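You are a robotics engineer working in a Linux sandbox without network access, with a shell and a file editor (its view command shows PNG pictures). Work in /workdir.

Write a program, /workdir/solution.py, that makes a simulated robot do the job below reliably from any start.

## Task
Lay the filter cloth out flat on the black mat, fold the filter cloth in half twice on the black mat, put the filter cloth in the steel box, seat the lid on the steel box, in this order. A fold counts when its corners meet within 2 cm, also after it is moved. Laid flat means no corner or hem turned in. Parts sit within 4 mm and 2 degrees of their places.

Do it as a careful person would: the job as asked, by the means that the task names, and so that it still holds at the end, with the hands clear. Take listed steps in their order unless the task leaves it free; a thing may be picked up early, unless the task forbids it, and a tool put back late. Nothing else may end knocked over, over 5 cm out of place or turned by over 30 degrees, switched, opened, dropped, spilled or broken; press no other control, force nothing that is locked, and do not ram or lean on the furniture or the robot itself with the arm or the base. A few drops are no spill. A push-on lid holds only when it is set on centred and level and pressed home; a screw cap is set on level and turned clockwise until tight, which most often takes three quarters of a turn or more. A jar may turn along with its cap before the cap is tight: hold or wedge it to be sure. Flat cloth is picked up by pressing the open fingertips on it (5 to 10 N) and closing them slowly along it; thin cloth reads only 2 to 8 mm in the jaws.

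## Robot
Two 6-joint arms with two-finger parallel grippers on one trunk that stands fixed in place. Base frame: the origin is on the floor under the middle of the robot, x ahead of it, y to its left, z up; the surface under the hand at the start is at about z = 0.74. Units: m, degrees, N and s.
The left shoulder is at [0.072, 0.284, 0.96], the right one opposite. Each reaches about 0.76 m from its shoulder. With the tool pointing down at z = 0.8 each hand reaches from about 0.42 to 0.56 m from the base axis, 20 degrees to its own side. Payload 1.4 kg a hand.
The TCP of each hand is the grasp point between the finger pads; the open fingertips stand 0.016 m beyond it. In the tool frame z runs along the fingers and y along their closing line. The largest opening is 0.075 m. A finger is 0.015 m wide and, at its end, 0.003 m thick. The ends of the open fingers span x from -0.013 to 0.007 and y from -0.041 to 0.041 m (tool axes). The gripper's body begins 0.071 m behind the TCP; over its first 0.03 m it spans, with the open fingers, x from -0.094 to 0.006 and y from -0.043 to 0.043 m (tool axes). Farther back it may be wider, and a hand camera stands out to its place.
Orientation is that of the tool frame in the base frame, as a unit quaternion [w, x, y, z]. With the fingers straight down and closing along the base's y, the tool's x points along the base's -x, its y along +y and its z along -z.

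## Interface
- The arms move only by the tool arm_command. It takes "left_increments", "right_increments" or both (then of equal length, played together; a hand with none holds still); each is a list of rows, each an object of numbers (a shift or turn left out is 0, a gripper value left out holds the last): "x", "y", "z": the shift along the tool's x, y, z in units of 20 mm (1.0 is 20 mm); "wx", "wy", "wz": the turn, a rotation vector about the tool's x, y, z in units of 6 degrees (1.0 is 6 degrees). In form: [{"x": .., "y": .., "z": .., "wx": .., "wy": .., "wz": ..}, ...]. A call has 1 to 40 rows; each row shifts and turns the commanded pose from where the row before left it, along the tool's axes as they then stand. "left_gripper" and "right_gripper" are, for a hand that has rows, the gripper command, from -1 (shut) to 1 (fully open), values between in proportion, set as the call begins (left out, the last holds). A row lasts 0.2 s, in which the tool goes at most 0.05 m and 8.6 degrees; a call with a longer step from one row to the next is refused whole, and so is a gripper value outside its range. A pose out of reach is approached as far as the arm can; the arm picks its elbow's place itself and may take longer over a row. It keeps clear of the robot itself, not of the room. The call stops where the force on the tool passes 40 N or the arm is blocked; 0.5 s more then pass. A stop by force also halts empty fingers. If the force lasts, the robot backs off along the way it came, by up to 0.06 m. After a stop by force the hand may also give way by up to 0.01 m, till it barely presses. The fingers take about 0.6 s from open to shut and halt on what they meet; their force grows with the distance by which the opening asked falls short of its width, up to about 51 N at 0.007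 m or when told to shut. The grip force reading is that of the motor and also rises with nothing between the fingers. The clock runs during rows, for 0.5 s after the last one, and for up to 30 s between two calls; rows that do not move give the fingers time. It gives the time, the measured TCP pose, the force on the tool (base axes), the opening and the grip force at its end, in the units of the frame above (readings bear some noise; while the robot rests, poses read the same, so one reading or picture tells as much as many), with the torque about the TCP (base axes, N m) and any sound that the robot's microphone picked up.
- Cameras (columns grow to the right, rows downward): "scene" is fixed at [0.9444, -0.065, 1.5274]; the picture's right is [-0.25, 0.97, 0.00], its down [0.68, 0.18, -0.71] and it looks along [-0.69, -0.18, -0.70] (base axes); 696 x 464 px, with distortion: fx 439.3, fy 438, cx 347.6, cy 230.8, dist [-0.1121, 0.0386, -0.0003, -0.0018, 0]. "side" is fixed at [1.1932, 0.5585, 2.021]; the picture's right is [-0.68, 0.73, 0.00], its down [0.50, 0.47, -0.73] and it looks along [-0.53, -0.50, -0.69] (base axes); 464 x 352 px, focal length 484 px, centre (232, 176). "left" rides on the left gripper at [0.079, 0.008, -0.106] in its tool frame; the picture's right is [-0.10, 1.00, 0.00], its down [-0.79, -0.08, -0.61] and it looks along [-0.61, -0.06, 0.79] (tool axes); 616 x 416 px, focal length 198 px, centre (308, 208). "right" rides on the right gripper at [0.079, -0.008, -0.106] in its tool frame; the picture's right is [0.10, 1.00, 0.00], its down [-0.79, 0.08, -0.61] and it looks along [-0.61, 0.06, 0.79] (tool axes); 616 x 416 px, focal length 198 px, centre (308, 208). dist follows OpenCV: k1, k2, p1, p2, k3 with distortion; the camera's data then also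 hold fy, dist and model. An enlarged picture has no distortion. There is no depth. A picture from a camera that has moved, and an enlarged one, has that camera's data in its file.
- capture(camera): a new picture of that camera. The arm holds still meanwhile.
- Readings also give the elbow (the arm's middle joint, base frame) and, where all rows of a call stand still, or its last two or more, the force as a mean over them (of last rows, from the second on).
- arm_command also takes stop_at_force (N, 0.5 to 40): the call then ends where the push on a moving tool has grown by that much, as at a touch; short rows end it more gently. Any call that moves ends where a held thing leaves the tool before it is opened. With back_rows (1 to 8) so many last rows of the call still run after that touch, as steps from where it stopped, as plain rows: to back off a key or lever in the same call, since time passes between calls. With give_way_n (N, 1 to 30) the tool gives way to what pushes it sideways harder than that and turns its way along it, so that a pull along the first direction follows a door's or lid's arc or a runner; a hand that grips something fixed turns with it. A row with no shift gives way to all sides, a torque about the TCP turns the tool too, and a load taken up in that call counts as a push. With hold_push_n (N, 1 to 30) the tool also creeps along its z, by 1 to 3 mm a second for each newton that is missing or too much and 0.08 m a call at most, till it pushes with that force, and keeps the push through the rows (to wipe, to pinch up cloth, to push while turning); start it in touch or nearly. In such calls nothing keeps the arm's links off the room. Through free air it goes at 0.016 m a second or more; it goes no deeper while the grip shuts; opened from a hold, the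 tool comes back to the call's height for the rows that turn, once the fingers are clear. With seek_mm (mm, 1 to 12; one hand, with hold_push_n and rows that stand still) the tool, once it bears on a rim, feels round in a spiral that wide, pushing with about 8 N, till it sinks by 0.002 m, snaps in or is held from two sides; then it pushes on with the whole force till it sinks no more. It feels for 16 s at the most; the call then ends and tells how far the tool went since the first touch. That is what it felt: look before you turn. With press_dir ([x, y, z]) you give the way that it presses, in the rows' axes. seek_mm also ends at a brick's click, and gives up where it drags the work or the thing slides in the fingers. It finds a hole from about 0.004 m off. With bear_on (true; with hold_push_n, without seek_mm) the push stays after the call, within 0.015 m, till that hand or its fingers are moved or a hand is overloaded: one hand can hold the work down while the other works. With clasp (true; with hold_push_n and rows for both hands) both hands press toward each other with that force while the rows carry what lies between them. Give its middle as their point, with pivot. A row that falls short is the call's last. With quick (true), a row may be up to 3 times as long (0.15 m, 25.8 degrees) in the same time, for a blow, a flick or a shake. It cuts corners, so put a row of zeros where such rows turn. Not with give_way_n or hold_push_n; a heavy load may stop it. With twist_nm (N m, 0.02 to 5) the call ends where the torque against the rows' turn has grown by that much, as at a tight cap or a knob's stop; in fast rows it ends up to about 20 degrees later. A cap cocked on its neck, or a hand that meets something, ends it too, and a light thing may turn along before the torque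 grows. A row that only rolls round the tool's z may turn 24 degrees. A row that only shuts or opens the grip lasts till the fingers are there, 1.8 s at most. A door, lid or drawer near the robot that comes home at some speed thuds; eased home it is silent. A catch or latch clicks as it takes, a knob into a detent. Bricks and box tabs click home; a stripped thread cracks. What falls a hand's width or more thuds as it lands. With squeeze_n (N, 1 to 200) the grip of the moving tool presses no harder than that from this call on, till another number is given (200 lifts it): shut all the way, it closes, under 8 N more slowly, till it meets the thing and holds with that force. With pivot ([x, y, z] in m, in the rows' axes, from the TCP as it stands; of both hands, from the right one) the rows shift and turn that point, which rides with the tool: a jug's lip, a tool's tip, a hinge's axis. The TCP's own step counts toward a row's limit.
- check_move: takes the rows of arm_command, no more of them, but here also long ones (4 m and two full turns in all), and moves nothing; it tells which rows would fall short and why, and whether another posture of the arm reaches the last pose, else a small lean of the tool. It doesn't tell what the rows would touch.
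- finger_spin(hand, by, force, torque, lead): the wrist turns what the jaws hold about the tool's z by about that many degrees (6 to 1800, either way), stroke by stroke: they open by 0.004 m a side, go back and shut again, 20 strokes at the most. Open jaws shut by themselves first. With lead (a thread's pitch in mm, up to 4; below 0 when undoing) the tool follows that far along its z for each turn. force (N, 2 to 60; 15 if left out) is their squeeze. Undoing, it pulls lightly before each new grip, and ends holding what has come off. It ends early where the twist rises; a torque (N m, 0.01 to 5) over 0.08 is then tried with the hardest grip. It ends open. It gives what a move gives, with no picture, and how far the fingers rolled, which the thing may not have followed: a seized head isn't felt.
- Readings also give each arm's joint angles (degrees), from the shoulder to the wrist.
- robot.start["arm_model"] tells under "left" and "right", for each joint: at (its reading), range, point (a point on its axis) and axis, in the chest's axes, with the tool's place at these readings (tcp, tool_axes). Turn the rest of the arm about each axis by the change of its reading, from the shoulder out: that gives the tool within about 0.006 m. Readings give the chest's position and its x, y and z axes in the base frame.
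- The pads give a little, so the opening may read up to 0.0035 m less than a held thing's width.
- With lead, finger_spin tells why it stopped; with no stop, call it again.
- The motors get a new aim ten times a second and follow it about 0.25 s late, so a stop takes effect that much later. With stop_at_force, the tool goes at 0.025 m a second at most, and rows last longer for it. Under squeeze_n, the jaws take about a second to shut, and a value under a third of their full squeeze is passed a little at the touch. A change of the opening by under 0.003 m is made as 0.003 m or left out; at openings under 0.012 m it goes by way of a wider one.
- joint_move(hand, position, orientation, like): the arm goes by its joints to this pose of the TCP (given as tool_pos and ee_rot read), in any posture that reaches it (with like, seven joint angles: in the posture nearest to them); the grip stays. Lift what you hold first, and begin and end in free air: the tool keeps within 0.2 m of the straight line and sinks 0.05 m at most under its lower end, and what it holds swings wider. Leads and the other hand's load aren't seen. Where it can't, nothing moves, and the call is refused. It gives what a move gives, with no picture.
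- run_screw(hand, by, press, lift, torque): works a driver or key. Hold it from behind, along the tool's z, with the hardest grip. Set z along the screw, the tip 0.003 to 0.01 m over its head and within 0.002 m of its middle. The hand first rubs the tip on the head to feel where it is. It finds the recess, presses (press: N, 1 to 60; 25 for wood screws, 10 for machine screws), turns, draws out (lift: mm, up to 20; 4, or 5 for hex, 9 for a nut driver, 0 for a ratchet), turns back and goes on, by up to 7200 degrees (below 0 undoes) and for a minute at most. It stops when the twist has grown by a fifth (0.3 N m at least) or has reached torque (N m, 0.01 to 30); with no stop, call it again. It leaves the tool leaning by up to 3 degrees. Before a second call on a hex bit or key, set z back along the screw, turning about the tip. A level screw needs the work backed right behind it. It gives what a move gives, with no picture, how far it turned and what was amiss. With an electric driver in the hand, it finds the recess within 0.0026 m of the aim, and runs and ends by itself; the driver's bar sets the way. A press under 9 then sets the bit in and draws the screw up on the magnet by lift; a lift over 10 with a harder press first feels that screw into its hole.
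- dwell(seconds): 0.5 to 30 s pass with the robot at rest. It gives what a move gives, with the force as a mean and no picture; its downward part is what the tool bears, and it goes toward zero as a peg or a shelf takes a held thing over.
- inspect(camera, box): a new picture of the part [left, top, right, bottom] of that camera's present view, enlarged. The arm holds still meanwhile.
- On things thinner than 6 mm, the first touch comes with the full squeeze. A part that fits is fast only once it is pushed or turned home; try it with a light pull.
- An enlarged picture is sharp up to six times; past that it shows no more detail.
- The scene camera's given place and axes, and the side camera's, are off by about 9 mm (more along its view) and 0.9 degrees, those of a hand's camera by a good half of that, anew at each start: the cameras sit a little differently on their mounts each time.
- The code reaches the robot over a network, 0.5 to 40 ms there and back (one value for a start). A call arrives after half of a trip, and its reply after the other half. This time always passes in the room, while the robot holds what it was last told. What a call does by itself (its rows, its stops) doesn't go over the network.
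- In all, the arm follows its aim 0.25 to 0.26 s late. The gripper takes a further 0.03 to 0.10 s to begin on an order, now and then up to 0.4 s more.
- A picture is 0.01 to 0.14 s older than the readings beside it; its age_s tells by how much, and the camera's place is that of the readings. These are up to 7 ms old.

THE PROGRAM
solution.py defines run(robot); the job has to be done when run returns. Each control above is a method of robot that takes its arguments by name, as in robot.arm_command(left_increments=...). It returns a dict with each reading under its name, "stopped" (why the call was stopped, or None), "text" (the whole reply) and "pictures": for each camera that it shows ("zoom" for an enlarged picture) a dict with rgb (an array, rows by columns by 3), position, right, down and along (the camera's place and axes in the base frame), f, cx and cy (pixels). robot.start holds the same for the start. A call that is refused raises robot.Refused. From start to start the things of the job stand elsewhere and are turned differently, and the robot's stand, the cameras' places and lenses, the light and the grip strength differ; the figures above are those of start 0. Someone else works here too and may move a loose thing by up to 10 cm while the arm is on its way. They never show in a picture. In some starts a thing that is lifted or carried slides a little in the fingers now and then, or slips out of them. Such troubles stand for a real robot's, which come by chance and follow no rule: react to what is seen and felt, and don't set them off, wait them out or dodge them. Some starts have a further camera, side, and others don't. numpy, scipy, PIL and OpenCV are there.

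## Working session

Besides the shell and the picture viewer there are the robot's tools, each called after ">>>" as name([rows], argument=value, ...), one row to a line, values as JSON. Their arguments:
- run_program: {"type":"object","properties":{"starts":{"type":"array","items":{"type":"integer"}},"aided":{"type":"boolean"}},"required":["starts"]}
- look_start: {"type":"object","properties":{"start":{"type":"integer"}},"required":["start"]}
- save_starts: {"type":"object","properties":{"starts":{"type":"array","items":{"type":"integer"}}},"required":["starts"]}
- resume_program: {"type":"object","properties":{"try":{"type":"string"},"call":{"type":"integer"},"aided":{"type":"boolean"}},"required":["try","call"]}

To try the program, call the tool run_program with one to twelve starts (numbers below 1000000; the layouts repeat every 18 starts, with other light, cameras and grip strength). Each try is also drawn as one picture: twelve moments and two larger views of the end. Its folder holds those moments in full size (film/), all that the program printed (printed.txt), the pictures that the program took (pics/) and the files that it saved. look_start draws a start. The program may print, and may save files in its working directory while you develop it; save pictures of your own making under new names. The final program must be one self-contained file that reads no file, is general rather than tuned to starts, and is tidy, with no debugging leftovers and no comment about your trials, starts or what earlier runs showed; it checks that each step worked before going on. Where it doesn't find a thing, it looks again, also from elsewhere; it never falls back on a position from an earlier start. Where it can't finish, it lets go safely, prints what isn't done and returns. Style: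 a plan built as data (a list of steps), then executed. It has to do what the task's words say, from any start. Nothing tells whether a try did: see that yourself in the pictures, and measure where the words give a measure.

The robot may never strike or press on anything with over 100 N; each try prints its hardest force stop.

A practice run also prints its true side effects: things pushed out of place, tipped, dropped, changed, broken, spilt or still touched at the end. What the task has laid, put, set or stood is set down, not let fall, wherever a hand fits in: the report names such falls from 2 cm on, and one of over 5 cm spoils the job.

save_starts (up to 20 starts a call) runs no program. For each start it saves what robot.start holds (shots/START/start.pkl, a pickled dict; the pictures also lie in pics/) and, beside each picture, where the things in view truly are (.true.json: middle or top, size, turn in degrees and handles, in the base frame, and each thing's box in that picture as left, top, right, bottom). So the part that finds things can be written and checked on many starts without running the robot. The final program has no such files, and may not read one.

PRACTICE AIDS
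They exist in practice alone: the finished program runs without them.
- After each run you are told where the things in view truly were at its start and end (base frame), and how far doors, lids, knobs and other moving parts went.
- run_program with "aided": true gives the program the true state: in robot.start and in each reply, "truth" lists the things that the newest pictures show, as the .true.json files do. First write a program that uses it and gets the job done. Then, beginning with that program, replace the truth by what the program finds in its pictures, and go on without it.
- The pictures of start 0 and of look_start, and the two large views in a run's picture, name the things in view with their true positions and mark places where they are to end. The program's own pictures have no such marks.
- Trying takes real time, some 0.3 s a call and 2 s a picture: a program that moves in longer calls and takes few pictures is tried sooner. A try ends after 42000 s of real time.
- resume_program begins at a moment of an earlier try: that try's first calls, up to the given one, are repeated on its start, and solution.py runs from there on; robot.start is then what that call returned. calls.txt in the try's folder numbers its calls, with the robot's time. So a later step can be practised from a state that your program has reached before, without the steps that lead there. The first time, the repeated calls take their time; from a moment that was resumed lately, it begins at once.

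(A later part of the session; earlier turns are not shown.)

```bash
cd /workdir && cat dev/x19.py 2>/dev/null | head -80; ls dev/x*.py
```

```text
PEEK=.013
def pick(v): return v[RNG[0].integers(len(v))]
def stage_variant(s,tried): pass
def randomize(scoops):
    mode=pick(['cont','step']); L=scoops[0].layers
    op=pick({1:[.024,.029,.034,.046],2:[.038,.048],4:[.056]}[L])
    for s in scoops:
        lean=pick([0,0,0,8,22]) if L==1 else pick([0,0,0,10]); s.mode=mode; s.lean=lean
        vary(s,opening=op,press=(3.,7.),slide=(0,.85) if L==1 else .85,lead=(0,.006) if L==1 else .007,step=op*rad(lean) if lean else {1:.0013,2:.0024,4:.005}[L],narrowest=op if lean else .014)
def peek_state(s):
    spy=SPY[0]; spy.inspect(camera=s.hand.name,box=[218,120,398,242]); pic=spy.n
    C=to_mat(spy,fresh_truth('filter cloth')['own_corners']); t,A=s.hand.pose()
    s.rec['peek']=dict(pose=(t,A),w=s.hand.width,F=s.hand.force.copy(),q=s.hand.q.copy(),n=spy.n,pic=pic,C=C); s.rec.update(mode=s.mode,lean=s.lean)
    C0=s.rec['down']['C']; k=np.argsort(norm(C0[:,:2]-s.xy,axis=1))[:s.layers]; s.true=norm(C0[k][:,:2]-s.xy,axis=1).max()<(.012 if s.layers==1 else .03)
    s.up=(C[k][:,2]-C0[k][:,2]>.005).all() and (C[k][:,2]>MAT_Z+.008).all()
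    note(f"   peek {s.hand.name[0]} L{s.layers} {s.mode} op{s.opening*1e3:.0f} lean{s.lean} p{s.press:.0f} sl{s.slide} ld{s.lead*1e3:.0f} tl{np.degrees(s.tilt):.0f} true{int(s.true)} w{s.hand.width*1e3:.0f} z0",C0[k][:,2]-MAT_Z,'z',C[k][:,2]-MAT_Z,'push',(C[k]-C0[k])[:,:2]@s.inward)
def sweep_to_peek(rig,scoops):
    op=scoops[0].opening; end=1-PEEK/op
    if scoops[0].mode=='cont': shares=np.minimum(JAW_SPEED*ROW_TIME*np.arange((op-PEEK)/JAW_SPEED/ROW_TIME+2)/op,end)
    else: shares=np.linspace(0,end,int((op-PEEK)/.0035)+1)
    aims={s.hand:s.sweeping(np.r_[shares,(1+end)/2,1,1]) for s in scoops}
    rig.command({h:list(np.linspace(h.aim,p[0],3)[1:]) for h,p in aims.items()})
    if scoops[0].mode=='cont': rig.command({h:p[1:-3] for h,p in aims.items()},**rig.set_jaws(dict.fromkeys(aims,PEEK)),squeeze_n=30)
    else:
        for k in range(1,len(shares)): rig.command({h:[p[k]] for h,p in aims.items()},**rig.set_jaws(dict.fromkeys(aims,op*(1-shares[k]))),squeeze_n=30)
    for s in scoops: peek_state(s); s.rest=aims[s.hand][-3:]; s.end=end
def finish(rig,scoops):
    rig.command({s.hand:s.rest for s in scoops},**rig.set_jaws({s.hand:0. for s in scoops}),squeeze_n=30)
    if max(s.hand.width for s in scoops)>.006: rig.rest(.5)
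    for s in scoops: s.pinch=s.hand.tip[:2]
    rig.line({s.hand:[s.pose(.016,s.pinch,1)] for s in scoops},speed=.1)
    stage_scoop('held',scoops)
def back_off(rig,scoops):
    rig.line({s.hand:[s.pose(.001,s.hand.tip[:2]-.006*s.inward,s.end),s.pose(.006,s.middle-.006*s.inward),s.pose(.04,s.middle-.006*s.inward)] for s in scoops},speed=.08,openings={s.hand:s.opening for s in scoops})
plain_take=take
def take(rig,scoops,within=.025,only_peek=False):
    if type(scoops[0]) is not Scoop or scoops[0].layers==4: return plain_take(rig,scoops,within)
    idle={h:park_pose(h) for h in rig.hands if all(s.hand is not h for s in scoops) and h.opening}
    for tried in range(4):
        randomize(scoops)
        if not rig.travel({s.hand:s.pose(HOVER) for s in scoops}|idle,openings={s.hand:s.opening for s in scoops}): return False
        idle={}
        for s in scoops:
            if not s.aimed(rig.look(s.hand.name),within+.005*tried): note('aim failed'); return False
        touch_down(rig,scoops); stage_scoop('down',scoops); sweep_to_peek(rig,scoops)
        if only_peek: back_off(rig,scoops); return True
        bad=[s for s in scoops if s.true and not s.up and tried<2 and (s.layers==1 or s.hem_side)]; good=[s for s in scoops if s not in bad]
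        if bad: back_off(rig,bad)
        if good: finish(rig,good)
        lost=[s for s in good if s.hand.width<HOLDING]
        if lost: let_go(rig,[s.hand for s in lost])
        scoops=bad+lost
        if not scoops: return True
    return False
def peek_trials(job):
    rig=job.rig; Q=job.cloth.quad(job.site.ahead)
    for pair in ((1,2),(1,2),(0,3),(0,3)):
        O=[scoop_options(h,Q[k],1,(0,),(0,))[:1] for h,k in zip(rig.hands,pair)]
        O=[o[0] for o in O if o]
        if len(O)==2 and gap_between(O[0].balls,O[1].balls)<.03: O=O[:1]
        if O: take(rig,O,only_peek=True)
def fold_checked(job):
    rig=job.rig
    near_left,far_left,far_right,near_right=job.cloth.quad(job.site.ahead); goals=(near_left.xy,near_right.xy)
    cost,scoops=plan_fold(rig,(far_left,far_right),goals); note('fold plan',float(cost),*goals)
    if not scoops: raise Failed('no plan')
    C=corners_now()[:,:2]
    for s in scoops: s.hem_side=norm(C-s.xy,axis=1).min()<.04; s.name='F2'
    if not take(rig,scoops,.02): raise Failed('not taken')
    routes={s.hand:fold_route(s,t,goal+.004*unit(np.mean(goals,0)-goal)+.004*job.site.ahead)[0] for s,t,goal in zip(scoops,scoops[::-1],goals)}
    if not rig.line(routes,speed=.12): raise Failed('lost')
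    rig.settle(rig.hands); stage_fold('end',scoops); let_go(rig,rig.hands)
class Across(Pinch):
    aims=2
    def amiss(self,rig): return norm(self.miss())>.005
def packet_corners(job):
    P=cv2.boxPoints(cv2.minAreaRect(np.float32(job.cloth.points))).astype(float); k=int(norm(P-corners_now()[:,:2].mean(0),axis=1).argmin())
    loose,centre=P[k],P[(k+2)%4]; stack,f2end=sorted((P[(k+1)%4],P[(k+3)%4]),key=lambda p:p[0])
    return loose,centre,stack,f2end
def packet_trial(job,what):
dev/x1.py
dev/x10.py
dev/x11.py
dev/x12.py
dev/x13.py
dev/x14.py
dev/x15.py
dev/x16.py
dev/x17.py
dev/x18.py
dev/x19.py
dev/x2.py
dev/x3.py
dev/x4.py
dev/x5.py
dev/x6.py
dev/x7.py
dev/x8.py
dev/x9.py
dev/xc.py
dev/xl.py
dev/xp.py
dev/xs.py
```

```bash
cd /workdir && cat dev/cond.py; cat src/b_pictures.py | sed -n 1,175p
```

```text
import sys,re
for run in sys.argv[1:]:
    out=[]; 
    for l in open(f'/workdir/runs/{run}/notes.txt'):
        m=re.match(r'\[(\d+) (\d+)s\] (.*)',l)
        if not m: out.append(l.rstrip()[:100]); continue
        n,t,s=m.groups()
        if s.startswith('####'):
            w=s.split(); tag={'lay':'S','find':'F','make':'P','put':'BOX','seat':'LID'}.get(w[1],'F2' if 'again' in s else 'F1'); cur=f'{tag}@{n}'; out.append(cur)
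        elif s.startswith('== area'):
            o=re.search(r'open ([\d.]+)',s); D=re.search(r'D (\[.*\])',s)
            if o:
                D=eval(D.group(1)); out[-1]+=f'={float(o.group(1))*100:.0f}'+(f'{D[:2]}' if out[-1].startswith('F1') else f'{D}' if out[-1].startswith(('F2','BOX')) else '')
        elif s.startswith('PRINT'): out[-1]+='<'+s.split(': ')[-1][:28]+'>'
        elif 'aim failed' in s: out[-1]+='(aim)'
        elif s.startswith('!!') and 'out of reach' not in s: out[-1]+='{'+s[3:50]+'}'
        elif s.startswith('taut'): out[-1]+='h'
        elif s.strip().startswith('held'): out[-1]+='.'
    print(run[3:],' '.join(out).replace(', ',','))


# ---------------------------------------------------------------- pictures

WOOD_TINT = np.array([0.225, 0.33])
CLOTH_TINT = np.array([0.06, 0.18])
GRIPPER_TINT = np.array([0.035, 0.035])
GRIPPER_OUTLINE = np.array([[-0.36, -0.22], [-0.86, 0.40], [-0.62, 0.85], [-0.45, 1.1], [0.45, 1.1],
                            [0.62, 0.85], [0.86, 0.40], [0.36, -0.22]])


class View:
    """One picture with its lens and its camera's pose in the mat frame."""

    def __init__(self, camera, data):
        self.camera, self.rgb = camera, data['rgb']
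        self.focal = np.array([data['f'], data.get('fy', data['f'])])
        self.centre = np.array([data['cx'], data['cy']])
        self.lens = np.array(data.get('dist', np.zeros(5)), float)
        self.read_place = np.array(data['position'], float)
        self.read_axes = Rotation.from_matrix(np.column_stack([data['right'], data['down'], data['along']])).as_matrix()
        self.place, self.axes = self.read_place, self.read_axes
        self.white = np.zeros(2)
        self.q, self.hidden = None, np.zeros(self.rgb.shape[:2], bool)
        self.logs = np.log(cv2.GaussianBlur(self.rgb.astype(np.float32), (0, 0), 0.8) + 4)

    def project(self, points, pose=None):
        place, axes = pose or (self.place, self.axes)
        local = (np.asarray(points, float) - place) @ axes
        flat = local[..., :2] / np.maximum(local[..., 2:], 1e-3)
        if self.lens.any():
            k1, k2, p1, p2, k3 = self.lens
            x, y = flat[..., 0], flat[..., 1]
            r2 = np.minimum(x * x + y * y, 2.0)
            gain = 1 + k1 * r2 + k2 * r2 ** 2 + k3 * r2 ** 3
            flat = np.stack([x * gain + 2 * p1 * x * y + p2 * (r2 + 2 * x * x),
                             y * gain + p1 * (r2 + 2 * y * y) + 2 * p2 * x * y], -1)
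        return flat * self.focal + self.centre

    def rays(self, pixels):
        pixels = np.asarray(pixels, float)
        flat = (pixels - self.centre) / self.focal
        if self.lens.any():
            flat = cv2.undistortPoints(flat.reshape(-1, 1, 2), np.eye(3), self.lens).reshape(flat.shape)
        return unit(np.concatenate([flat, np.ones_like(flat[..., :1])], -1) @ self.axes.T)

    def on_plane(self, pixels, z=MAT_Z):
        rays = self.rays(pixels)
        return self.place + rays * (z - self.place[2]) / np.minimum(rays[..., 2:], -1e-3)

    def inside(self, pixels, margin=1):
        height, width = self.rgb.shape[:2]
        return ((pixels > margin) & (pixels < np.array([width, height]) - margin)).all(-1)

    def sample(self, image, pixels):
        return map_coordinates(image, [pixels[..., 1] - 0.5, pixels[..., 0] - 0.5], order=1, mode='nearest')

    def tint(self):
        """Log colour ratios red/green and green/blue, free of the camera's colour cast."""
        return self.logs[..., :2] - self.logs[..., 1:] - self.white.astype(np.float32)

    def wood(self):
        tint = self.tint()
        return (tint[..., 0] > 0.145) & (tint[..., 1] > 0.22) & (tint[..., 0] < 0.36) & (tint[..., 1] < 0.5)

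    def grey(self):
        return (np.abs(self.tint() - 0.015) < 0.085).all(-1)

    def clear_of_gripper(self):
        """False where a hand camera may see its own gripper."""
        mask = np.ones(self.rgb.shape[:2], np.uint8)
        if self.q is not None:
            cv2.fillPoly(mask, [np.int32(GRIPPER_OUTLINE * self.focal + self.centre)], 0)
        return mask > 0


class Grid:
    """A raster on a level plane; rows run along x and columns along y."""

    def __init__(self, low, high, step):
        self.low, self.step = np.array(low, float), step
        self.xy = np.stack(np.meshgrid(*[np.arange(a, b, step) for a, b in zip(low, high)], indexing='ij'), -1)

    def cell(self, xy):
        return (np.asarray(xy)[..., :2] - self.low) / self.step

    def place(self, cell):
        return self.low + np.asarray(cell) * self.step

    def draw(self, view, image, z=MAT_Z, outside=0.0):
        """The image as it would look from straight above, were all of it at height z."""
        points = np.concatenate([self.xy, np.full_like(self.xy[..., :1], z)], -1)
        pixels = (view.project(points) - 0.5).astype(np.float32)
        return cv2.remap(image.astype(np.float32), pixels[..., 0], pixels[..., 1], cv2.INTER_LINEAR,
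                         borderValue=(outside,) * 3)

    def read(self, image, xy):
        cell = self.cell(xy)
        return map_coordinates(image.astype(np.float32), [cell[..., 0], cell[..., 1]], order=1, mode='nearest')


def find_mat(view):
    """The mat's middle and turn in the base frame, and the camera's colour cast."""
    grid = Grid((-0.5, -1.2), (1.4, 1.0), 0.01)
    tints = grid.draw(view, view.tint(), outside=-9)[45:135, 50:180].reshape(-1, 2)
    counts, a, b = np.histogram2d(*tints.T, bins=30, range=[[0.05, 0.45], [0.15, 0.55]])
    i, j = np.unravel_index(cv2.GaussianBlur(counts, (0, 0), 1).argmax(), counts.shape)
    view.white = view.white + np.array([a[i:i + 2].mean(), b[j:j + 2].mean()]) - WOOD_TINT
    wood = view.wood()
    dark = view.grey() & (view.logs[..., 1] < np.median(view.logs[..., 1][wood]) - 0.4)
    wood, dark = grid.draw(view, wood), grid.draw(view, dark)
    best = (-np.inf,)
    for angle in rad(np.arange(-80, 81, 2.5)):
        xy = Grid((-0.62, -0.62), (0.625, 0.625), 0.01).xy @ about_z(angle)[:2, :2]
        beyond = (xy @ SIDE_NORMALS[:, :2].T - TABLE_SIDES).max(-1)
        mat = (np.abs(xy) < MAT_HALF).all(-1)
        wood_shape = ((beyond < 0) & ~mat) * 1.0 - 2.0 * mat - 1.0 * ((beyond > 0.02) & (beyond < 0.08))
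        score = (cv2.matchTemplate(wood, np.float32(wood_shape), cv2.TM_CCORR)
                 + cv2.matchTemplate(dark, np.float32(mat), cv2.TM_CCORR))
        cell = np.unravel_index(score.argmax(), score.shape)
        if score[cell] > best[0]:
            best = (score[cell], grid.place(np.array(cell) + 62), angle)
    if best[0] < 2000:
        return None
    return best[1], best[2]


def measure_white(view):
    """Set the view's colour cast from what it shows of the mat and the table; False if too little."""
    xy = Grid((-0.24, -0.45), (0.35, 0.45), 0.01).xy.reshape(-1, 2)
    pixels = view.project(np.c_[xy, np.full(len(xy), MAT_Z)])
    seen = view.inside(pixels)
    xy, (columns, rows) = xy[seen], pixels[seen].astype(int).T
    tint, clear = view.tint()[rows, columns], view.clear_of_gripper()[rows, columns]
    on_mat = (np.abs(xy) < MAT_HALF - 0.02).all(1) & view.grey()[rows, columns] & clear
    on_wood = (np.abs(xy) > MAT_HALF + 0.02).any(1) & view.wood()[rows, columns]
    casts = np.vstack([tint[on_mat], tint[on_wood] - WOOD_TINT])
    if len(casts) < 150:
        return False
    view.white = view.white + np.median(casts, 0)
    return True


def find_sides(view, reach, table):
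    """Points on the sides of the mat (0-3) and the table (4-7), each with its pixel and normal."""
    redness = np.exp(view.logs[..., 0] - view.white[0]) - np.exp(view.logs[..., 2] + view.white[1])
    wood, grey = view.wood().astype(np.float32), view.grey().astype(np.float32)
    clear = view.clear_of_gripper().astype(np.float32)
    steps = np.arange(-reach - 4, reach + 4.1, 0.5)
    found = []
    for side in range(8):
        sides, z = (np.tile(MAT_HALF, 2), MAT_Z) if side < 4 else (table, MAT_Z - 0.002)
        outward, along = SIDE_NORMALS[side % 4], SIDE_NORMALS[(side + 1) % 4]
        if side >= 4 and view.place @ outward > sides[side % 4] - 0.01:
            continue
        spots = np.linspace(0.015 - sides[(side + 3) % 4], sides[(side + 1) % 4] - 0.015, 32)
        points = outward * sides[side % 4] + spots[:, None] * along + z * UP
        pixels = view.project(points)
        normals = left_of(unit(view.project(points + 1e-3 * along) - pixels))
        to_wood = view.project(points + 1e-3 * outward * (1 if side < 4 else -1)) - pixels
        normals *= np.sign((to_wood * normals).sum(1))[:, None]
        lines = pixels[:, None] + steps[:, None] * normals[:, None]
        value, is_wood, is_grey, usable = (view.sample(image, lines) for image in (redness, wood, grey, clear))
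        usable = usable * view.inside(lines)
        fit = is_wood[:, 14:] * is_grey[:, :-14] * usable[:, 14:] * usable[:, :-14]
        rise = (value[:, 8:-6] - value[:, 6:-8]) * (fit > 0.7) / (1 + (steps[7:-7] / reach) ** 2)
        for i in np.flatnonzero((rise.max(1) > 2) & ((points - view.place) @ view.axes[:, 2] > 0.05)):
            k = rise[i].argmax() + 7
            ramp = value[i, k - 5:k + 6]
            if ramp[-1] - ramp[0] > 15:
                offset = steps[k - 5] + 0.5 * (((ramp[-1] - ramp) / (ramp[-1] - ramp[0])).sum() - 0.5)
                found.append(np.r_[side, points[i], pixels[i] + offset * normals[i], normals[i]])
    return np.array(found).reshape(-1, 8)
```

```bash
cd /workdir && for r in $(ls runs | grep -E '^0(26|29|30)'); do echo "## $r"; grep -n -A14 "fold plan" runs/$r/notes.txt | grep -E "fold plan|held|snap end|== area" | cut -c1-260 | head -8; done | head -120
```

```text
## 026_start1
63:[142 180s] fold plan 1.888 [-133, 132] [-129, -7]
67-[152 198s]    held l w25 z6 pinch 19 tool [[-7, 0, -4], [-28, -9, -1]] r w25 z13 pinch 25 tool [[-65, 78, 46], [-57, 98, 55]]
71-[173 209s]   snap end pic170 [[-136, 133, 1], [-128, 132, 5], [-136, 107, 22], [-121, 122, 23]] D [9, 21, 22, 29, 31, 33] tips [-118, 126, 16] [-124, 8, 13] w [25, 25]
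72-[182 221s] == area 0.0231 open 0.250 top 0.775 [[-136, 133, 1], [-129, 134, 3], [-158, 129, 13], [-111, 130, 33]] D [7, 25, 31, 35, 41, 51]
## 026_start10
79:[170 215s] fold plan 2.357 [-152, 94] [-154, -59]
83-[182 234s]    held l w18 z13 pinch 22 tool [[-70, -90, 58], [-64, -92, 65]] r w23 z7 pinch 28 tool [[6, 4, -12], [15, 4, -8]]
91-[200 256s] == area 0.0435 open 0.450 top 0.776 [[-145, -60, 10], [84, -101, 6], [83, -109, 3], [-151, -56, 7]] D [8, 9, 233, 233, 239, 240]
## 026_start12
61:[149 186s] fold plan 2.171 [-183, 95] [-185, -43]
66-[162 208s]    held l w18 z14 pinch 23 tool [[-66, -90, 63], [-80, -91, 46]] r w21 z17 pinch 23 tool [[8, 1, -2], [-6, 1, -19]]
70-[181 217s]   snap end pic178 [[-168, -34, 17], [-180, -41, 9], [-178, -52, 21], [-180, -41, 33]] D [16, 16, 16, 21, 21, 24] tips [-174, 76, 16] [-173, -26, 14] w [18, 21]
71-[190 225s] == area 0.0243 open 0.250 top 0.761 [[-171, -48, 14], [-183, -44, 5], [-181, -56, 14], [-188, -53, 16]] D [8, 13, 15, 15, 16, 18]
## 026_start13
75:[178 219s] fold plan 2.127 [-187, 88] [-189, -64]
79-[190 237s]    held l w30 z8 pinch 26 tool [[0, 1, -1], [6, 0, -10]] r w18 z2 pinch 20 tool [[-72, 90, 55], [-73, 100, 53]]
83-[211 248s]   snap end pic208 [[-180, 96, 2], [-180, 75, 1], [-173, 84, 22], [-178, 73, 19]] D [12, 18, 21, 24, 24, 29] tips [-177, 73, 15] [-178, -51, 15] w [30, 18]
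84-[220 256s] == area 0.0246 open 0.260 top 0.764 [[-181, 94, 2], [-180, 75, 1], [-183, 90, 10], [-184, 81, 15]] D [9, 10, 16, 18, 19, 19]
## 026_start14
64:[152 199s] fold plan 2.138 [-130, 141] [-126, -9]
69-[165 223s]    held l w21 z5 pinch 28 tool [[8, 0, -12], [-9, 0, -15]] r w21 z17 pinch 28 tool [[-58, 84, 52], [-50, 95, 63]]
73-[186 234s]   snap end pic183 [[-128, 139, 1], [-120, 146, 1], [-123, 132, 27], [-109, 136, 21]] D [11, 16, 25, 27, 28, 30] tips [-116, 122, 15] [-111, 11, 17] w [21, 21]
74-[195 242s] == area 0.0253 open 0.260 top 0.768 [[-128, 139, 1], [-120, 146, 1], [-137, 146, 1], [-113, 146, 6]] D [9, 11, 11, 17, 17, 25]
## 026_start15
93:[220 283s] fold plan 2.082 [-175, 126] [-173, -10]
98-[235 309s]    held l w15 z33 pinch 22 tool [[1, -3, -4], [20, 4, 15]] r w20 z30 pinch 27 tool [[-59, 94, 52], [-46, 95, 76]]
102-[256 320s]   snap end pic253 [[-168, 109, 19], [-24, 22, 32], [-160, 125, 1], [-100, 165, 9]] D [25, 73, 89, 164, 169, 173] tips [-166, 112, 13] [-161, 2, 14] w [15, 20]
103-[265 328s] == area 0.0273 open 0.290 top 0.774 [[-186, 129, 1], [-23, 23, 32], [-161, 125, 1], [-100, 165, 9]] D [25, 73, 94, 163, 174, 197]
## 026_start17
## 026_start2
57:[136 173s] fold plan 2.889 [-219, 140] [-214, -8]
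61-[144 189s] !! stopped in row 3 (left hand): the held thing left the tool; the commanded pose is now the measured one
62-[146 189s]    held l w0 z15 pinch 13 tool [[10, 12, 7], [18, 1, -9]] r w24 z10 pinch 24 tool [[-56, 87, 70], [-48, 103, 59]]
66-[157 204s]    held l w24 z11 pinch 15 tool [[0, 2, 7], [4, 19, -10]]
70-[178 215s]   snap end pic175 [[-213, 120, 25], [-55, 16, 19], [-218, 127, 2], [-186, 159, 1]] D [25, 45, 53, 189, 195, 198] tips [-211, 124, 22] [-205, 19, 22] w [24, 24]
71-[187 227s] == area 0.0256 open 0.280 top 0.776 [[-250, 122, 1], [-50, 17, 19], [-218, 127, 2], [-187, 159, 1]] D [32, 45, 73, 198, 202, 227]
## 026_start4
65:[151 187s] fold plan 2.422 [-220, 142] [-211, -11]
69-[163 206s]    held l w20 z63 pinch 21 tool [[21, -10, -11], [54, 18, 34]] r w23 z13 pinch 26 tool [[-85, 99, 22], [-68, 86, 82]]
73-[183 216s]   snap end pic180 [[-147, 193, 1], [-217, 132, 7], [-95, 79, 14], [-224, 140, 36]] D [31, 93, 100, 126, 133, 144] tips [-209, 127, 15] [-196, 8, 15] w [20, 22]
74-[192 224s] == area 0.0270 open 0.280 top 0.776 [[-147, 193, 1], [-218, 133, 1], [-95, 79, 14], [-232, 145, -1]] D [19, 93, 98, 126, 135, 153]
## 026_start5
69:[150 182s] fold plan 2.225 [-196, 100] [-198, -55]
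74-[165 206s]    held l w21 z16 pinch 25 tool [[-60, -85, 66], [-70, -89, 76]] r w17 z5 pinch 22 tool [[2, 2, 0], [6, -11, -2]]
78-[184 215s]   snap end pic181 [[-190, -50, 4], [-192, -38, 16], [-55, 46, 20], [-196, -46, 1]] D [8, 17, 17, 161, 166, 169] tips [-184, 81, 15] [-190, -41, 14] w [19, 17]
79-[193 223s] == area 0.0252 open 0.250 top 0.778 [[-189, -51, 2], [-193, -45, 12], [-55, 46, 19], [-196, -46, 1]] D [9, 11, 12, 165, 166, 169]
## 026_start7
66:[163 215s] fold plan 2.167 [-138, 92] [-142, -47]
71-[176 237s]    held l w21 z5 pinch 28 tool [[-76, -90, 47], [-72, -85, 62]] r w19 z6 pinch 27 tool [[5, -6, 2], [-1, 1, -12]]
75-[196 247s]   snap end pic193 [[-16, 42, 7], [-132, -36, 1], [-143, -55, 5], [-129, -41, 25]] D [22, 25, 28, 140, 141, 160] tips [-123, 70, 15] [-125, -30, 15] w [21, 19]
76-[205 255s] == area 0.0235 open 0.270 top 0.775 [[-16, 42, 7], [-132, -36, 1], [-143, -55, 3], [-139, -61, 10]] D [10, 22, 27, 140, 160, 160]
## 026_start8
## 029_start1
## 029_start10
63:[157 192s] fold plan 2.337 [-150, 95] [-153, -65]
67-[173 209s]    held F2 l sw0 op38 st2.8 ld4 sl0.85 | w23 z13 pinch 27 tool [[-59, -87, 52], [-60, -89, 53]]
68-[174 209s]    held F2 r sw0 op38 st2.0 ld10 sl0.85 | w25 z7 pinch 31 tool [[5, -4, -8], [7, -4, -9]]
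69-[181 217s]   snap end pic178 [[-153, -67, 9], [-152, -45, 8], [-134, -50, 24], [-135, -48, 23]] D [2, 22, 23, 25, 30, 30] tips [-130, 76, 19] [-135, -41, 16] w [23, 26]
70-[190 224s] == area 0.0251 open 0.260 top 0.767 [[-153, -67, 8], [-152, -45, 8], [-140, -62, 13], [-142, -61, 18]] D [5, 15, 16, 21, 21, 22]
75-[201 239s]    held centre l sw0 op56 st4.5 ld4 sl0.85 | w38 z16 pinch 46 tool [[-19, -142, 54], [-15, -148, 48], [3, -146, 57], [-14, -162, 59]]
77-[216 254s] == area 0.0189 open 0.210 top 0.788 [[-105, -14, 2], [-92, -6, 1], [-95, -33, 8], [-117, -13, 12]] D [15, 16, 22, 28, 28, 30]
## 029_start12
79:[191 229s] fold plan 2.548 [-181, 103] [-188, -37]
83-[205 244s]    held F2 l sw0 op38 st2.0 ld10 sl0.85 | w22 z13 pinch 33 tool [[-76, -73, 41], [-72, -87, 49]]
84-[206 244s]    held F2 r sw0 op38 st2.0 ld10 sl0.85 | w22 z17 pinch 28 tool [[7, -3, -6], [-10, -3, -4]]
85-[213 252s]   snap end pic210 [[-184, -17, 24], [-171, -42, 10], [-189, -36, 1], [-172, -24, 19]] D [15, 20, 21, 28, 30, 31] tips [-167, 80, 12] [-176, -15, 14] w [22, 21]
86-[222 260s] == area 0.0236 open 0.260 top 0.765 [[-193, -34, 6], [-174, -43, 5], [-189, -36, 1], [-181, -33, 15]] D [7, 15, 16, 16, 17, 21]
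91-[234 275s]    held stack l sw-45 op56 st4.5 ld12 sl0.85 | w62 z16 pinch 51 tool [[26, -92, 35], [38, -91, 46], [22, -100, 47], [38, -96, 46]]
93-[249 291s] == area 0.0185 open 0.210 top 0.786 [[-159, -8, 7], [-140, 26, 4], [-133, 19, 1], [-196, -12, 1]] D [10, 38, 38, 39, 68, 70]
## 029_start13
62:[156 182s] fold plan 2.424 [-191, 106] [-187, -54]
66-[170 197s]    held F2 l sw0 op38 st2.8 ld4 sl0.85 | w21 z14 pinch 23 tool [[11, 3, -4], [10, 3, -11]]
67-[171 197s]    held F2 r sw0 op38 st2.0 ld10 sl0.85 | w24 z10 pinch 35 tool [[-73, 77, 53], [-77, 81, 48]]
68-[178 205s]   snap end pic175 [[-181, 102, 15], [-182, 108, 19], [-193, 78, 8], [-181, 101, 1]] D [7, 14, 19, 27, 28, 34] tips [-185, 93, 12] [-172, -29, 18] w [18, 21]
69-[187 212s] == area 0.0247 open 0.260 top 0.760 [[-183, 114, 14], [-182, 116, 9], [-193, 78, 6], [-181, 101, 1]] D [5, 17, 18, 26, 38, 40]
74-[198 226s]    held centre r sw0 op46 st3.0 ld12 sl0.85 | w42 z12 pinch 42 tool [[12, 157, 40], [-12, 164, 46], [-21, 175, 39], [-22, 176, 42]]
76-[213 240s] == area 0.0248 open 0.260 top 0.772 [[-137, 102, 13], [-137, 107, 1], [-143, 87, 1], [-124, 104, 1]] D [13, 13, 18, 20, 21, 25]
## 029_start14
62:[168 213s] fold plan 2.469 [-132, 141] [-131, -5]
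66-[182 228s]    held F2 l sw0 op38 st2.0 ld10 sl0.85 | w24 z11 pinch 33 tool [[-3, 2, -15], [18, 2, -8]]
67-[183 228s]    held F2 r sw0 op38 st2.8 ld4 sl0.85 | w21 z13 pinch 28 tool [[-57, 83, 41], [-44, 92, 57]]
68-[190 236s]   snap end pic187 [[-132, 140, 1], [-107, 126, 11], [-120, 130, 28], [-101, 130, 16]] D [9, 22, 22, 30, 31, 36] tips [-114, 117, 15] [-118, 15, 14] w [24, 21]
69-[199 243s] == area 0.0254 open 0.260 top 0.770 [[-132, 140, 1], [-112, 129, 7], [-132, 148, 16], [-109, 135, 11]] D [8, 17, 24, 26, 27, 29]
74-[210 258s]    held centre r sw0 op46 st3.0 ld4 sl0.85 | w32 z13 pinch 38 tool [[-11, 154, 35], [-5, 153, 39], [-3, 179, 31], [2, 176, 51]]
76-[225 277s] == area 0.0202 open 0.220 top 0.781 [[-70, 134, 1], [-67, 114, 7], [-93, 119, 11], [-50, 119, 4]] D [18, 21, 25, 27, 29, 44]
## 029_start15
## 029_start16
## 029_start2
## 029_start4
## 029_start5
## 029_start7
## 029_start9
57:[147 176s] fold plan 3.619 [-212, 105] [-220, -50]
61-[161 191s]    held F2 l sw0 op38 st2.0 ld4 sl0.85 | w22 z36 pinch 30 tool [[-41, -78, 62], [-48, -81, 88]]
62-[162 191s]    held F2 r sw0 op38 st2.0 ld10 sl0.85 | w24 z9 pinch 31 tool [[-2, -2, -10], [11, -25, -2]]
64-[172 199s] == area 0.0514 open 0.500 top 0.758 [[104, -57, 1], [113, -58, 6], [-210, -47, 2], [-216, -44, 2]] D [7, 10, 314, 320, 323, 329]
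65:[172 199s] fold plan 4.258 [-206, 105] [-216, -44]
69-[186 213s]    held F2 l sw0 op38 st2.8 ld4 sl0.85 | w24 z20 pinch 25 tool [[-42, -77, 60], [-41, -81, 60]]
70-[187 213s]    held F2 r sw0 op38 st2.8 ld10 sl0.85 | w24 z14 pinch 27 tool [[8, -3, -4], [11, -2, -7]]
71-[193 220s]   snap end pic190 [[-196, -37, 19], [-199, -34, 18], [-210, -47, 3], [-216, -44, 3]] D [4, 7, 23, 23, 25, 27] tips [-194, 84, 15] [-200, -28, 15] w [19, 24]
## 030_start1
## 030_start10
## 030_start12
## 030_start13
## 030_start14
## 030_start17
## 030_start2
## 030_start4
## 030_start5
101:[302 331s] fold plan 2.543 [-200, 104] [-203, -40]
106-[323 354s]    held F2 l sw0 op38 st2.4 ld7 sl0.85 | w23 z14 pinch 25 tool [[-62, -83, 72], [-65, -93, 73]]
111-[345 377s]    held F2 r sw0 op48 st8.4 ld7 sl0.85 | w17 z13 pinch 21 tool [[7, 1, -2], [14, -13, -2]]
112-[352 385s]   snap end pic349 [[-97, -11, 9], [-183, -28, 16], [-194, -48, 18], [-195, -38, 10]] D [13, 17, 23, 88, 102, 104] tips [-189, 78, 5] [-187, -22, 15] w [23, 15]
113-[361 392s] == area 0.0249 open 0.260 top 0.770 [[-110, -9, 9], [-209, -19, 16], [-213, -36, 10], [-201, -38, 10]] D [12, 18, 21, 96, 100, 106]
## 030_start7
## 030_start8
## 030_start9
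104:[327 360s] fold plan 3.407 [-213, 99] [-216, -58]
107-[343 380s] !! stopped in row 1 (left hand): the held thing left the tool; the commanded pose is now the measured one
```

```bash
cd /workdir && for r in $(ls runs | grep -E '^0(26|29|30)'); do grep -A22 "#### fold the cloth in half [0-9]" runs/$r/notes.txt | grep -E "== area|hanging|laid" | head -3 | sed "s/^/$r /" | cut -c1-250; done
```

```text
026_start1 [130 169s]    hanging tips z [167, 168] span 0.297 w [25, 22] corners(fwd,left,z) [[-12, 164, 21], [6, 157, 27], [11, -161, 25], [17, -134, 16]] D [20, 30, 291, 299, 318, 326]
026_start1 [133 173s]    laid tips z [12, 7] span 0.294 w [25, 22] corners(fwd,left,z) [[136, 159, 11], [137, 167, 1], [143, -160, 27], [147, -135, 18]] D [13, 27, 294, 303, 319, 328]
026_start1 [142 180s] == area 0.0489 open 0.500 top 0.769 [[-136, 134, 1], [-128, 133, 11], [191, 139, 27], [165, 143, 18]] D [13, 28, 293, 302, 319, 328]
026_start10 [158 204s]    hanging tips z [169, 161] span 0.294 w [22, 21] corners(fwd,left,z) [[-20, 161, 27], [7, 164, 22], [-9, -150, 15], [5, -152, 7]] D [16, 28, 311, 314, 315, 316]
026_start10 [161 208s]    laid tips z [13, 5] span 0.294 w [22, 21] corners(fwd,left,z) [[-145, 165, 10], [-143, 166, 7], [-151, -156, 6], [-145, -152, 15]] D [4, 12, 317, 318, 321, 322]
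026_start10 [170 215s] == area 0.0514 open 0.510 top 0.757 [[-150, -57, 10], [167, -50, 15], [171, -56, 6], [-151, -56, 7]] D [3, 12, 317, 318, 321, 322]
026_start12 [137 175s]    hanging tips z [169, 166] span 0.298 w [22, 21] corners(fwd,left,z) [[-12, 160, 24], [6, 152, 31], [-25, -151, 27], [-9, -156, 16]] D [20, 21, 305, 309, 311, 316]
026_start12 [140 179s]    laid tips z [11, 2] span 0.295 w [24, 21] corners(fwd,left,z) [[-141, 162, 21], [-135, 156, 9], [-152, -159, 5], [-149, -157, 14]] D [10, 15, 313, 315, 319, 321]
026_start12 [149 186s] == area 0.0503 open 0.510 top 0.763 [[138, -55, 5], [-177, -40, 9], [-183, -47, 21], [136, -52, 13]] D [9, 15, 313, 315, 319, 321]
026_start13 [166 208s]    hanging tips z [168, 160] span 0.299 w [21, 21] corners(fwd,left,z) [[-11, 162, 32], [-1, 166, 22], [-5, -149, 6], [10, -149, 22]] D [15, 22, 312, 312, 315, 315]
026_start13 [169 213s]    laid tips z [12, 7] span 0.296 w [24, 21] corners(fwd,left,z) [[131, 157, 1], [147, 164, 1], [146, -155, 3], [152, -155, 1]] D [6, 17, 312, 312, 319, 319]
026_start13 [178 219s] == area 0.0511 open 0.500 top 0.754 [[-188, 91, 1], [-181, 75, 1], [131, 92, 1], [131, 86, 3]] D [6, 17, 312, 312, 319, 319]
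026_start14 [140 188s]    hanging tips z [167, 155] span 0.297 w [24, 21] corners(fwd,left,z) [[-14, 168, 22], [-1, 167, 20], [9, -140, 4], [19, -156, 9]] D [13, 20, 308, 309, 324, 326]
026_start14 [143 192s]    laid tips z [11, 20] span 0.297 w [24, 21] corners(fwd,left,z) [[143, 164, 1], [146, 162, 1], [146, -164, 7], [149, -154, 8]] D [4, 10, 316, 318, 326, 328]
026_start14 [152 199s] == area 0.0517 open 0.510 top 0.754 [[-128, 139, 1], [-125, 141, 1], [200, 140, 6], [190, 143, 8]] D [4, 11, 315, 318, 325, 328]
026_start2 [124 162s]    hanging tips z [170, 167] span 0.294 w [24, 24] corners(fwd,left,z) [[12, 167, 33], [21, 157, 22], [-22, -164, 31], [-7, -150, 21]] D [17, 23, 308, 318, 324, 333]
026_start2 [127 166s]    laid tips z [14, 7] span 0.293 w [24, 24] corners(fwd,left,z) [[135, 166, 2], [148, 158, 1], [139, -169, 5], [143, -155, 9]] D [15, 15, 313, 321, 327, 335]
026_start2 [136 173s] == area 0.0486 open 0.490 top 0.761 [[117, 131, 5], [103, 135, 10], [-218, 127, 2], [-210, 140, 1]] D [15, 15, 313, 321, 327, 335]
026_start4 [139 176s]    hanging tips z [168, 166] span 0.296 w [23, 22] corners(fwd,left,z) [[-2, 162, 21], [6, 161, 16], [6, -157, 10], [40, -155, 28]] D [9, 39, 317, 318, 319, 319]
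026_start4 [142 181s]    laid tips z [11, 4] span 0.293 w [23, 22] corners(fwd,left,z) [[136, 168, 2], [145, 166, 2], [150, -158, 13], [154, -158, 3]] D [9, 11, 324, 324, 326, 326]
026_start4 [151 187s] == area 0.0519 open 0.500 top 0.755 [[-216, 142, 2], [-218, 133, 2], [108, 145, 3], [108, 141, 12]] D [9, 10, 324, 324, 326, 326]
026_start5 [138 171s]    hanging tips z [168, 161] span 0.300 w [23, 23] corners(fwd,left,z) [[-3, 167, 21], [17, 162, 26], [2, -149, 12], [12, -150, 6]] D [12, 21, 313, 314, 316, 318]
026_start5 [141 175s]    laid tips z [12, 5] span 0.300 w [23, 23] corners(fwd,left,z) [[-150, 165, 3], [-142, 167, 1], [-153, -160, 1], [-153, -159, 3]] D [2, 8, 324, 325, 326, 327]
026_start5 [150 182s] == area 0.0522 open 0.510 top 0.755 [[-195, -54, 3], [129, -52, 3], [130, -52, 1], [-197, -47, 1]] D [2, 8, 324, 325, 326, 327]
026_start7 [151 204s]    hanging tips z [169, 162] span 0.293 w [23, 21] corners(fwd,left,z) [[-10, 166, 24], [5, 157, 30], [-16, -152, 16], [-5, -151, 5]] D [16, 18, 309, 310, 318, 318]
026_start7 [154 208s]    laid tips z [12, 7] span 0.293 w [23, 21] corners(fwd,left,z) [[-142, 168, 6], [-125, 155, 1], [-154, -156, 2], [-150, -156, 6]] D [6, 21, 313, 313, 324, 324]
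026_start7 [163 215s] == area 0.0482 open 0.500 top 0.756 [[180, -62, 2], [-132, -36, 1], [-144, -53, 5], [180, -58, 6]] D [6, 21, 313, 313, 324, 324]
029_start10 [145 182s]    hanging tips z [169, 162] span 0.285 w [16, 22] corners(fwd,left,z) [[-8, 171, 20], [12, 158, 35], [-6, -150, 14], [5, -149, 6]] D [14, 28, 308, 309, 321, 321]
029_start10 [148 186s]    laid tips z [13, 5] span 0.281 w [16, 22] corners(fwd,left,z) [[-151, 171, 14], [-129, 166, 9], [-155, -150, 3], [-152, -153, 5]] D [5, 23, 318, 320, 321, 324]
029_start10 [157 192s] == area 0.0493 open 0.490 top 0.762 [[-153, -65, 14], [-150, -44, 9], [168, -60, 3], [171, -57, 6]] D [5, 22, 318, 321, 321, 324]
029_start12 [179 218s]    hanging tips z [169, 160] span 0.303 w [22, 21] corners(fwd,left,z) [[-7, 157, 23], [2, 170, 22], [-16, -155, 18], [-12, -145, 8]] D [15, 16, 302, 312, 316, 326]
029_start12 [182 222s]    laid tips z [14, 5] span 0.301 w [22, 21] corners(fwd,left,z) [[-141, 156, 9], [-134, 171, 2], [-153, -154, 6], [-145, -160, 7]] D [10, 18, 310, 316, 325, 331]
029_start12 [191 229s] == area 0.0507 open 0.510 top 0.756 [[141, -43, 7], [-174, -42, 9], [-189, -36, 2], [136, -52, 6]] D [10, 18, 310, 315, 325, 330]
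029_start13 [144 172s]    hanging tips z [166, 159] span 0.298 w [72, 21] corners(fwd,left,z) [[-15, 151, 13], [14, 167, 32], [0, -160, 3], [11, -147, 21]] D [25, 38, 299, 311, 314, 329]
029_start13 [147 176s]    laid tips z [11, 5] span 0.295 w [72, 21] corners(fwd,left,z) [[130, 171, 8], [158, 157, 1], [145, -147, 11], [155, -162, 7]] D [18, 32, 305, 318, 319, 334]
029_start13 [156 182s] == area 0.0522 open 0.520 top 0.756 [[136, 99, 7], [121, 89, 11], [-196, 76, 8], [-183, 103, 1]] D [18, 31, 304, 317, 319, 333]
029_start14 [156 197s]    hanging tips z [169, 165] span 0.300 w [24, 21] corners(fwd,left,z) [[-15, 166, 24], [11, 151, 33], [3, -144, 12], [4, -163, 21]] D [21, 32, 296, 310, 314, 329]
029_start14 [159 201s]    laid tips z [10, 9] span 0.299 w [24, 21] corners(fwd,left,z) [[133, 150, 18], [144, 169, 1], [138, -144, 11], [148, -163, 11]] D [21, 28, 294, 313, 313, 332]
029_start14 [168 213s] == area 0.0515 open 0.510 top 0.760 [[-132, 141, 1], [-113, 130, 18], [199, 139, 11], [180, 129, 11]] D [21, 28, 293, 312, 312, 331]
029_start15 [220 286s]    hanging tips z [169, 165] span 0.296 w [24, 20] corners(fwd,left,z) [[-19, 165, 28], [-5, 162, 18], [-10, -153, 14], [19, -155, 13]] D [17, 29, 315, 318, 318, 322]
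029_start15 [223 291s]    laid tips z [12, 9] span 0.295 w [24, 20] corners(fwd,left,z) [[135, 169, 1], [145, 162, 1], [148, -163, 13], [150, -158, 8]] D [7, 12, 320, 325, 327, 332]
029_start15 [232 298s] == area 0.0486 open 0.510 top 0.763 [[149, 143, 13], [145, 145, 8], [-182, 130, 1], [-175, 140, 1]] D [7, 12, 320, 324, 327, 331]
029_start2 [140 174s]    hanging tips z [170, 166] span 0.300 w [24, 24] corners(fwd,left,z) [[-12, 164, 19], [-4, 157, 19], [-4, -152, 11], [10, -160, 20]] D [11, 18, 309, 316, 317, 325]
029_start2 [143 179s]    laid tips z [13, 5] span 0.300 w [24, 24] corners(fwd,left,z) [[142, 170, 1], [148, 162, 1], [150, -159, 10], [151, -154, 6]] D [6, 10, 316, 321, 324, 329]
029_start2 [152 185s] == area 0.0490 open 0.510 top 0.759 [[103, 148, 10], [99, 148, 6], [-225, 135, 1], [-217, 141, 1]] D [6, 10, 316, 320, 324, 328]
029_start4 [168 203s] == area 0.0970 open 0.920 top 0.766 [[45, -175, 1], [-264, -131, -24], [-215, 184, 1], [93, 100, 9]] D [279, 313, 319, 320, 426, 443]
029_start5 [210 254s]    hanging tips z [170, 157] span 0.301 w [23, 17] corners(fwd,left,z) [[-15, 151, 41], [21, 175, 28], [-15, -152, 12], [-2, -132, 7]] D [25, 45, 285, 304, 308, 329]
029_start5 [213 258s]    laid tips z [13, 9] span 0.302 w [23, 17] corners(fwd,left,z) [[-140, 171, 6], [-130, 143, 17], [-140, -160, 22], [-139, -134, 16]] D [27, 32, 277, 303, 305, 331]
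029_start5 [222 264s] == area 0.0503 open 0.500 top 0.764 [[128, -43, 22], [-175, -35, 17], [-203, -45, 6], [102, -41, 16]] D [27, 32, 277, 303, 305, 331]
029_start7 [166 210s]    hanging tips z [168, 162] span 0.294 w [23, 21] corners(fwd,left,z) [[-5, 155, 30], [3, 171, 22], [-21, -153, 17], [2, -145, 9]] D [20, 26, 301, 309, 316, 325]
029_start7 [169 214s]    laid tips z [12, 5] span 0.295 w [23, 21] corners(fwd,left,z) [[-138, 173, 4], [-135, 154, 12], [-147, -148, 10], [-145, -157, 17]] D [12, 21, 302, 311, 321, 330]
029_start7 [178 221s] == area 0.0490 open 0.510 top 0.759 [[-148, -51, 4], [-129, -48, 12], [182, -49, 17], [173, -52, 10]] D [12, 21, 302, 311, 321, 330]
029_start9 [135 165s]    hanging tips z [166, 167] span 0.297 w [24, 22] corners(fwd,left,z) [[-4, 164, 18], [0, 165, 20], [-22, -154, 17], [9, -143, 13]] D [5, 33, 307, 308, 318, 319]
029_start9 [138 170s]    laid tips z [13, 9] span 0.296 w [24, 22] corners(fwd,left,z) [[-142, 169, 2], [-137, 170, 1], [-151, -155, 11], [-151, -152, 1]] D [5, 10, 321, 322, 324, 325]
029_start9 [147 176s] == area 0.0507 open 0.500 top 0.754 [[102, -59, 1], [105, -58, 11], [-219, -52, 2], [-220, -47, 1]] D [5, 10, 321, 322, 324, 325]
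030_start5 [290 320s]    hanging tips z [169, 141] span 0.298 w [21, 23] corners(fwd,left,z) [[2, 178, 26], [9, 163, 27], [9, -134, 9], [23, -138, 1]] D [17, 17, 297, 302, 312, 318]
030_start5 [293 325s]    laid tips z [12, 3] span 0.301 w [21, 23] corners(fwd,left,z) [[-142, 169, 19], [-136, 160, 13], [-154, -154, 1], [-152, -150, 3]] D [5, 13, 310, 314, 320, 324]
030_start5 [302 331s] == area 0.0503 open 0.510 top 0.761 [[118, -62, 1], [114, -60, 3], [-205, -45, 19], [-196, -39, 13]] D [5, 12, 311, 315, 320, 324]
030_start9 [315 350s]    hanging tips z [166, 175] span 0.296 w [24, 22] corners(fwd,left,z) [[0, 154, 17], [13, 160, 24], [8, -159, 35], [11, -155, 21]] D [15, 16, 310, 314, 315, 318]
030_start9 [318 354s]    laid tips z [12, 23] span 0.297 w [24, 22] corners(fwd,left,z) [[-148, 156, 9], [-132, 164, 10], [-149, -158, 1], [-141, -164, 1]] D [9, 18, 314, 319, 323, 328]
030_start9 [327 360s] == area 0.0519 open 0.520 top 0.756 [[-214, -43, 10], [109, -58, 1], [114, -50, 1], [-205, -59, 9]] D [9, 18, 314, 319, 323, 328]
```

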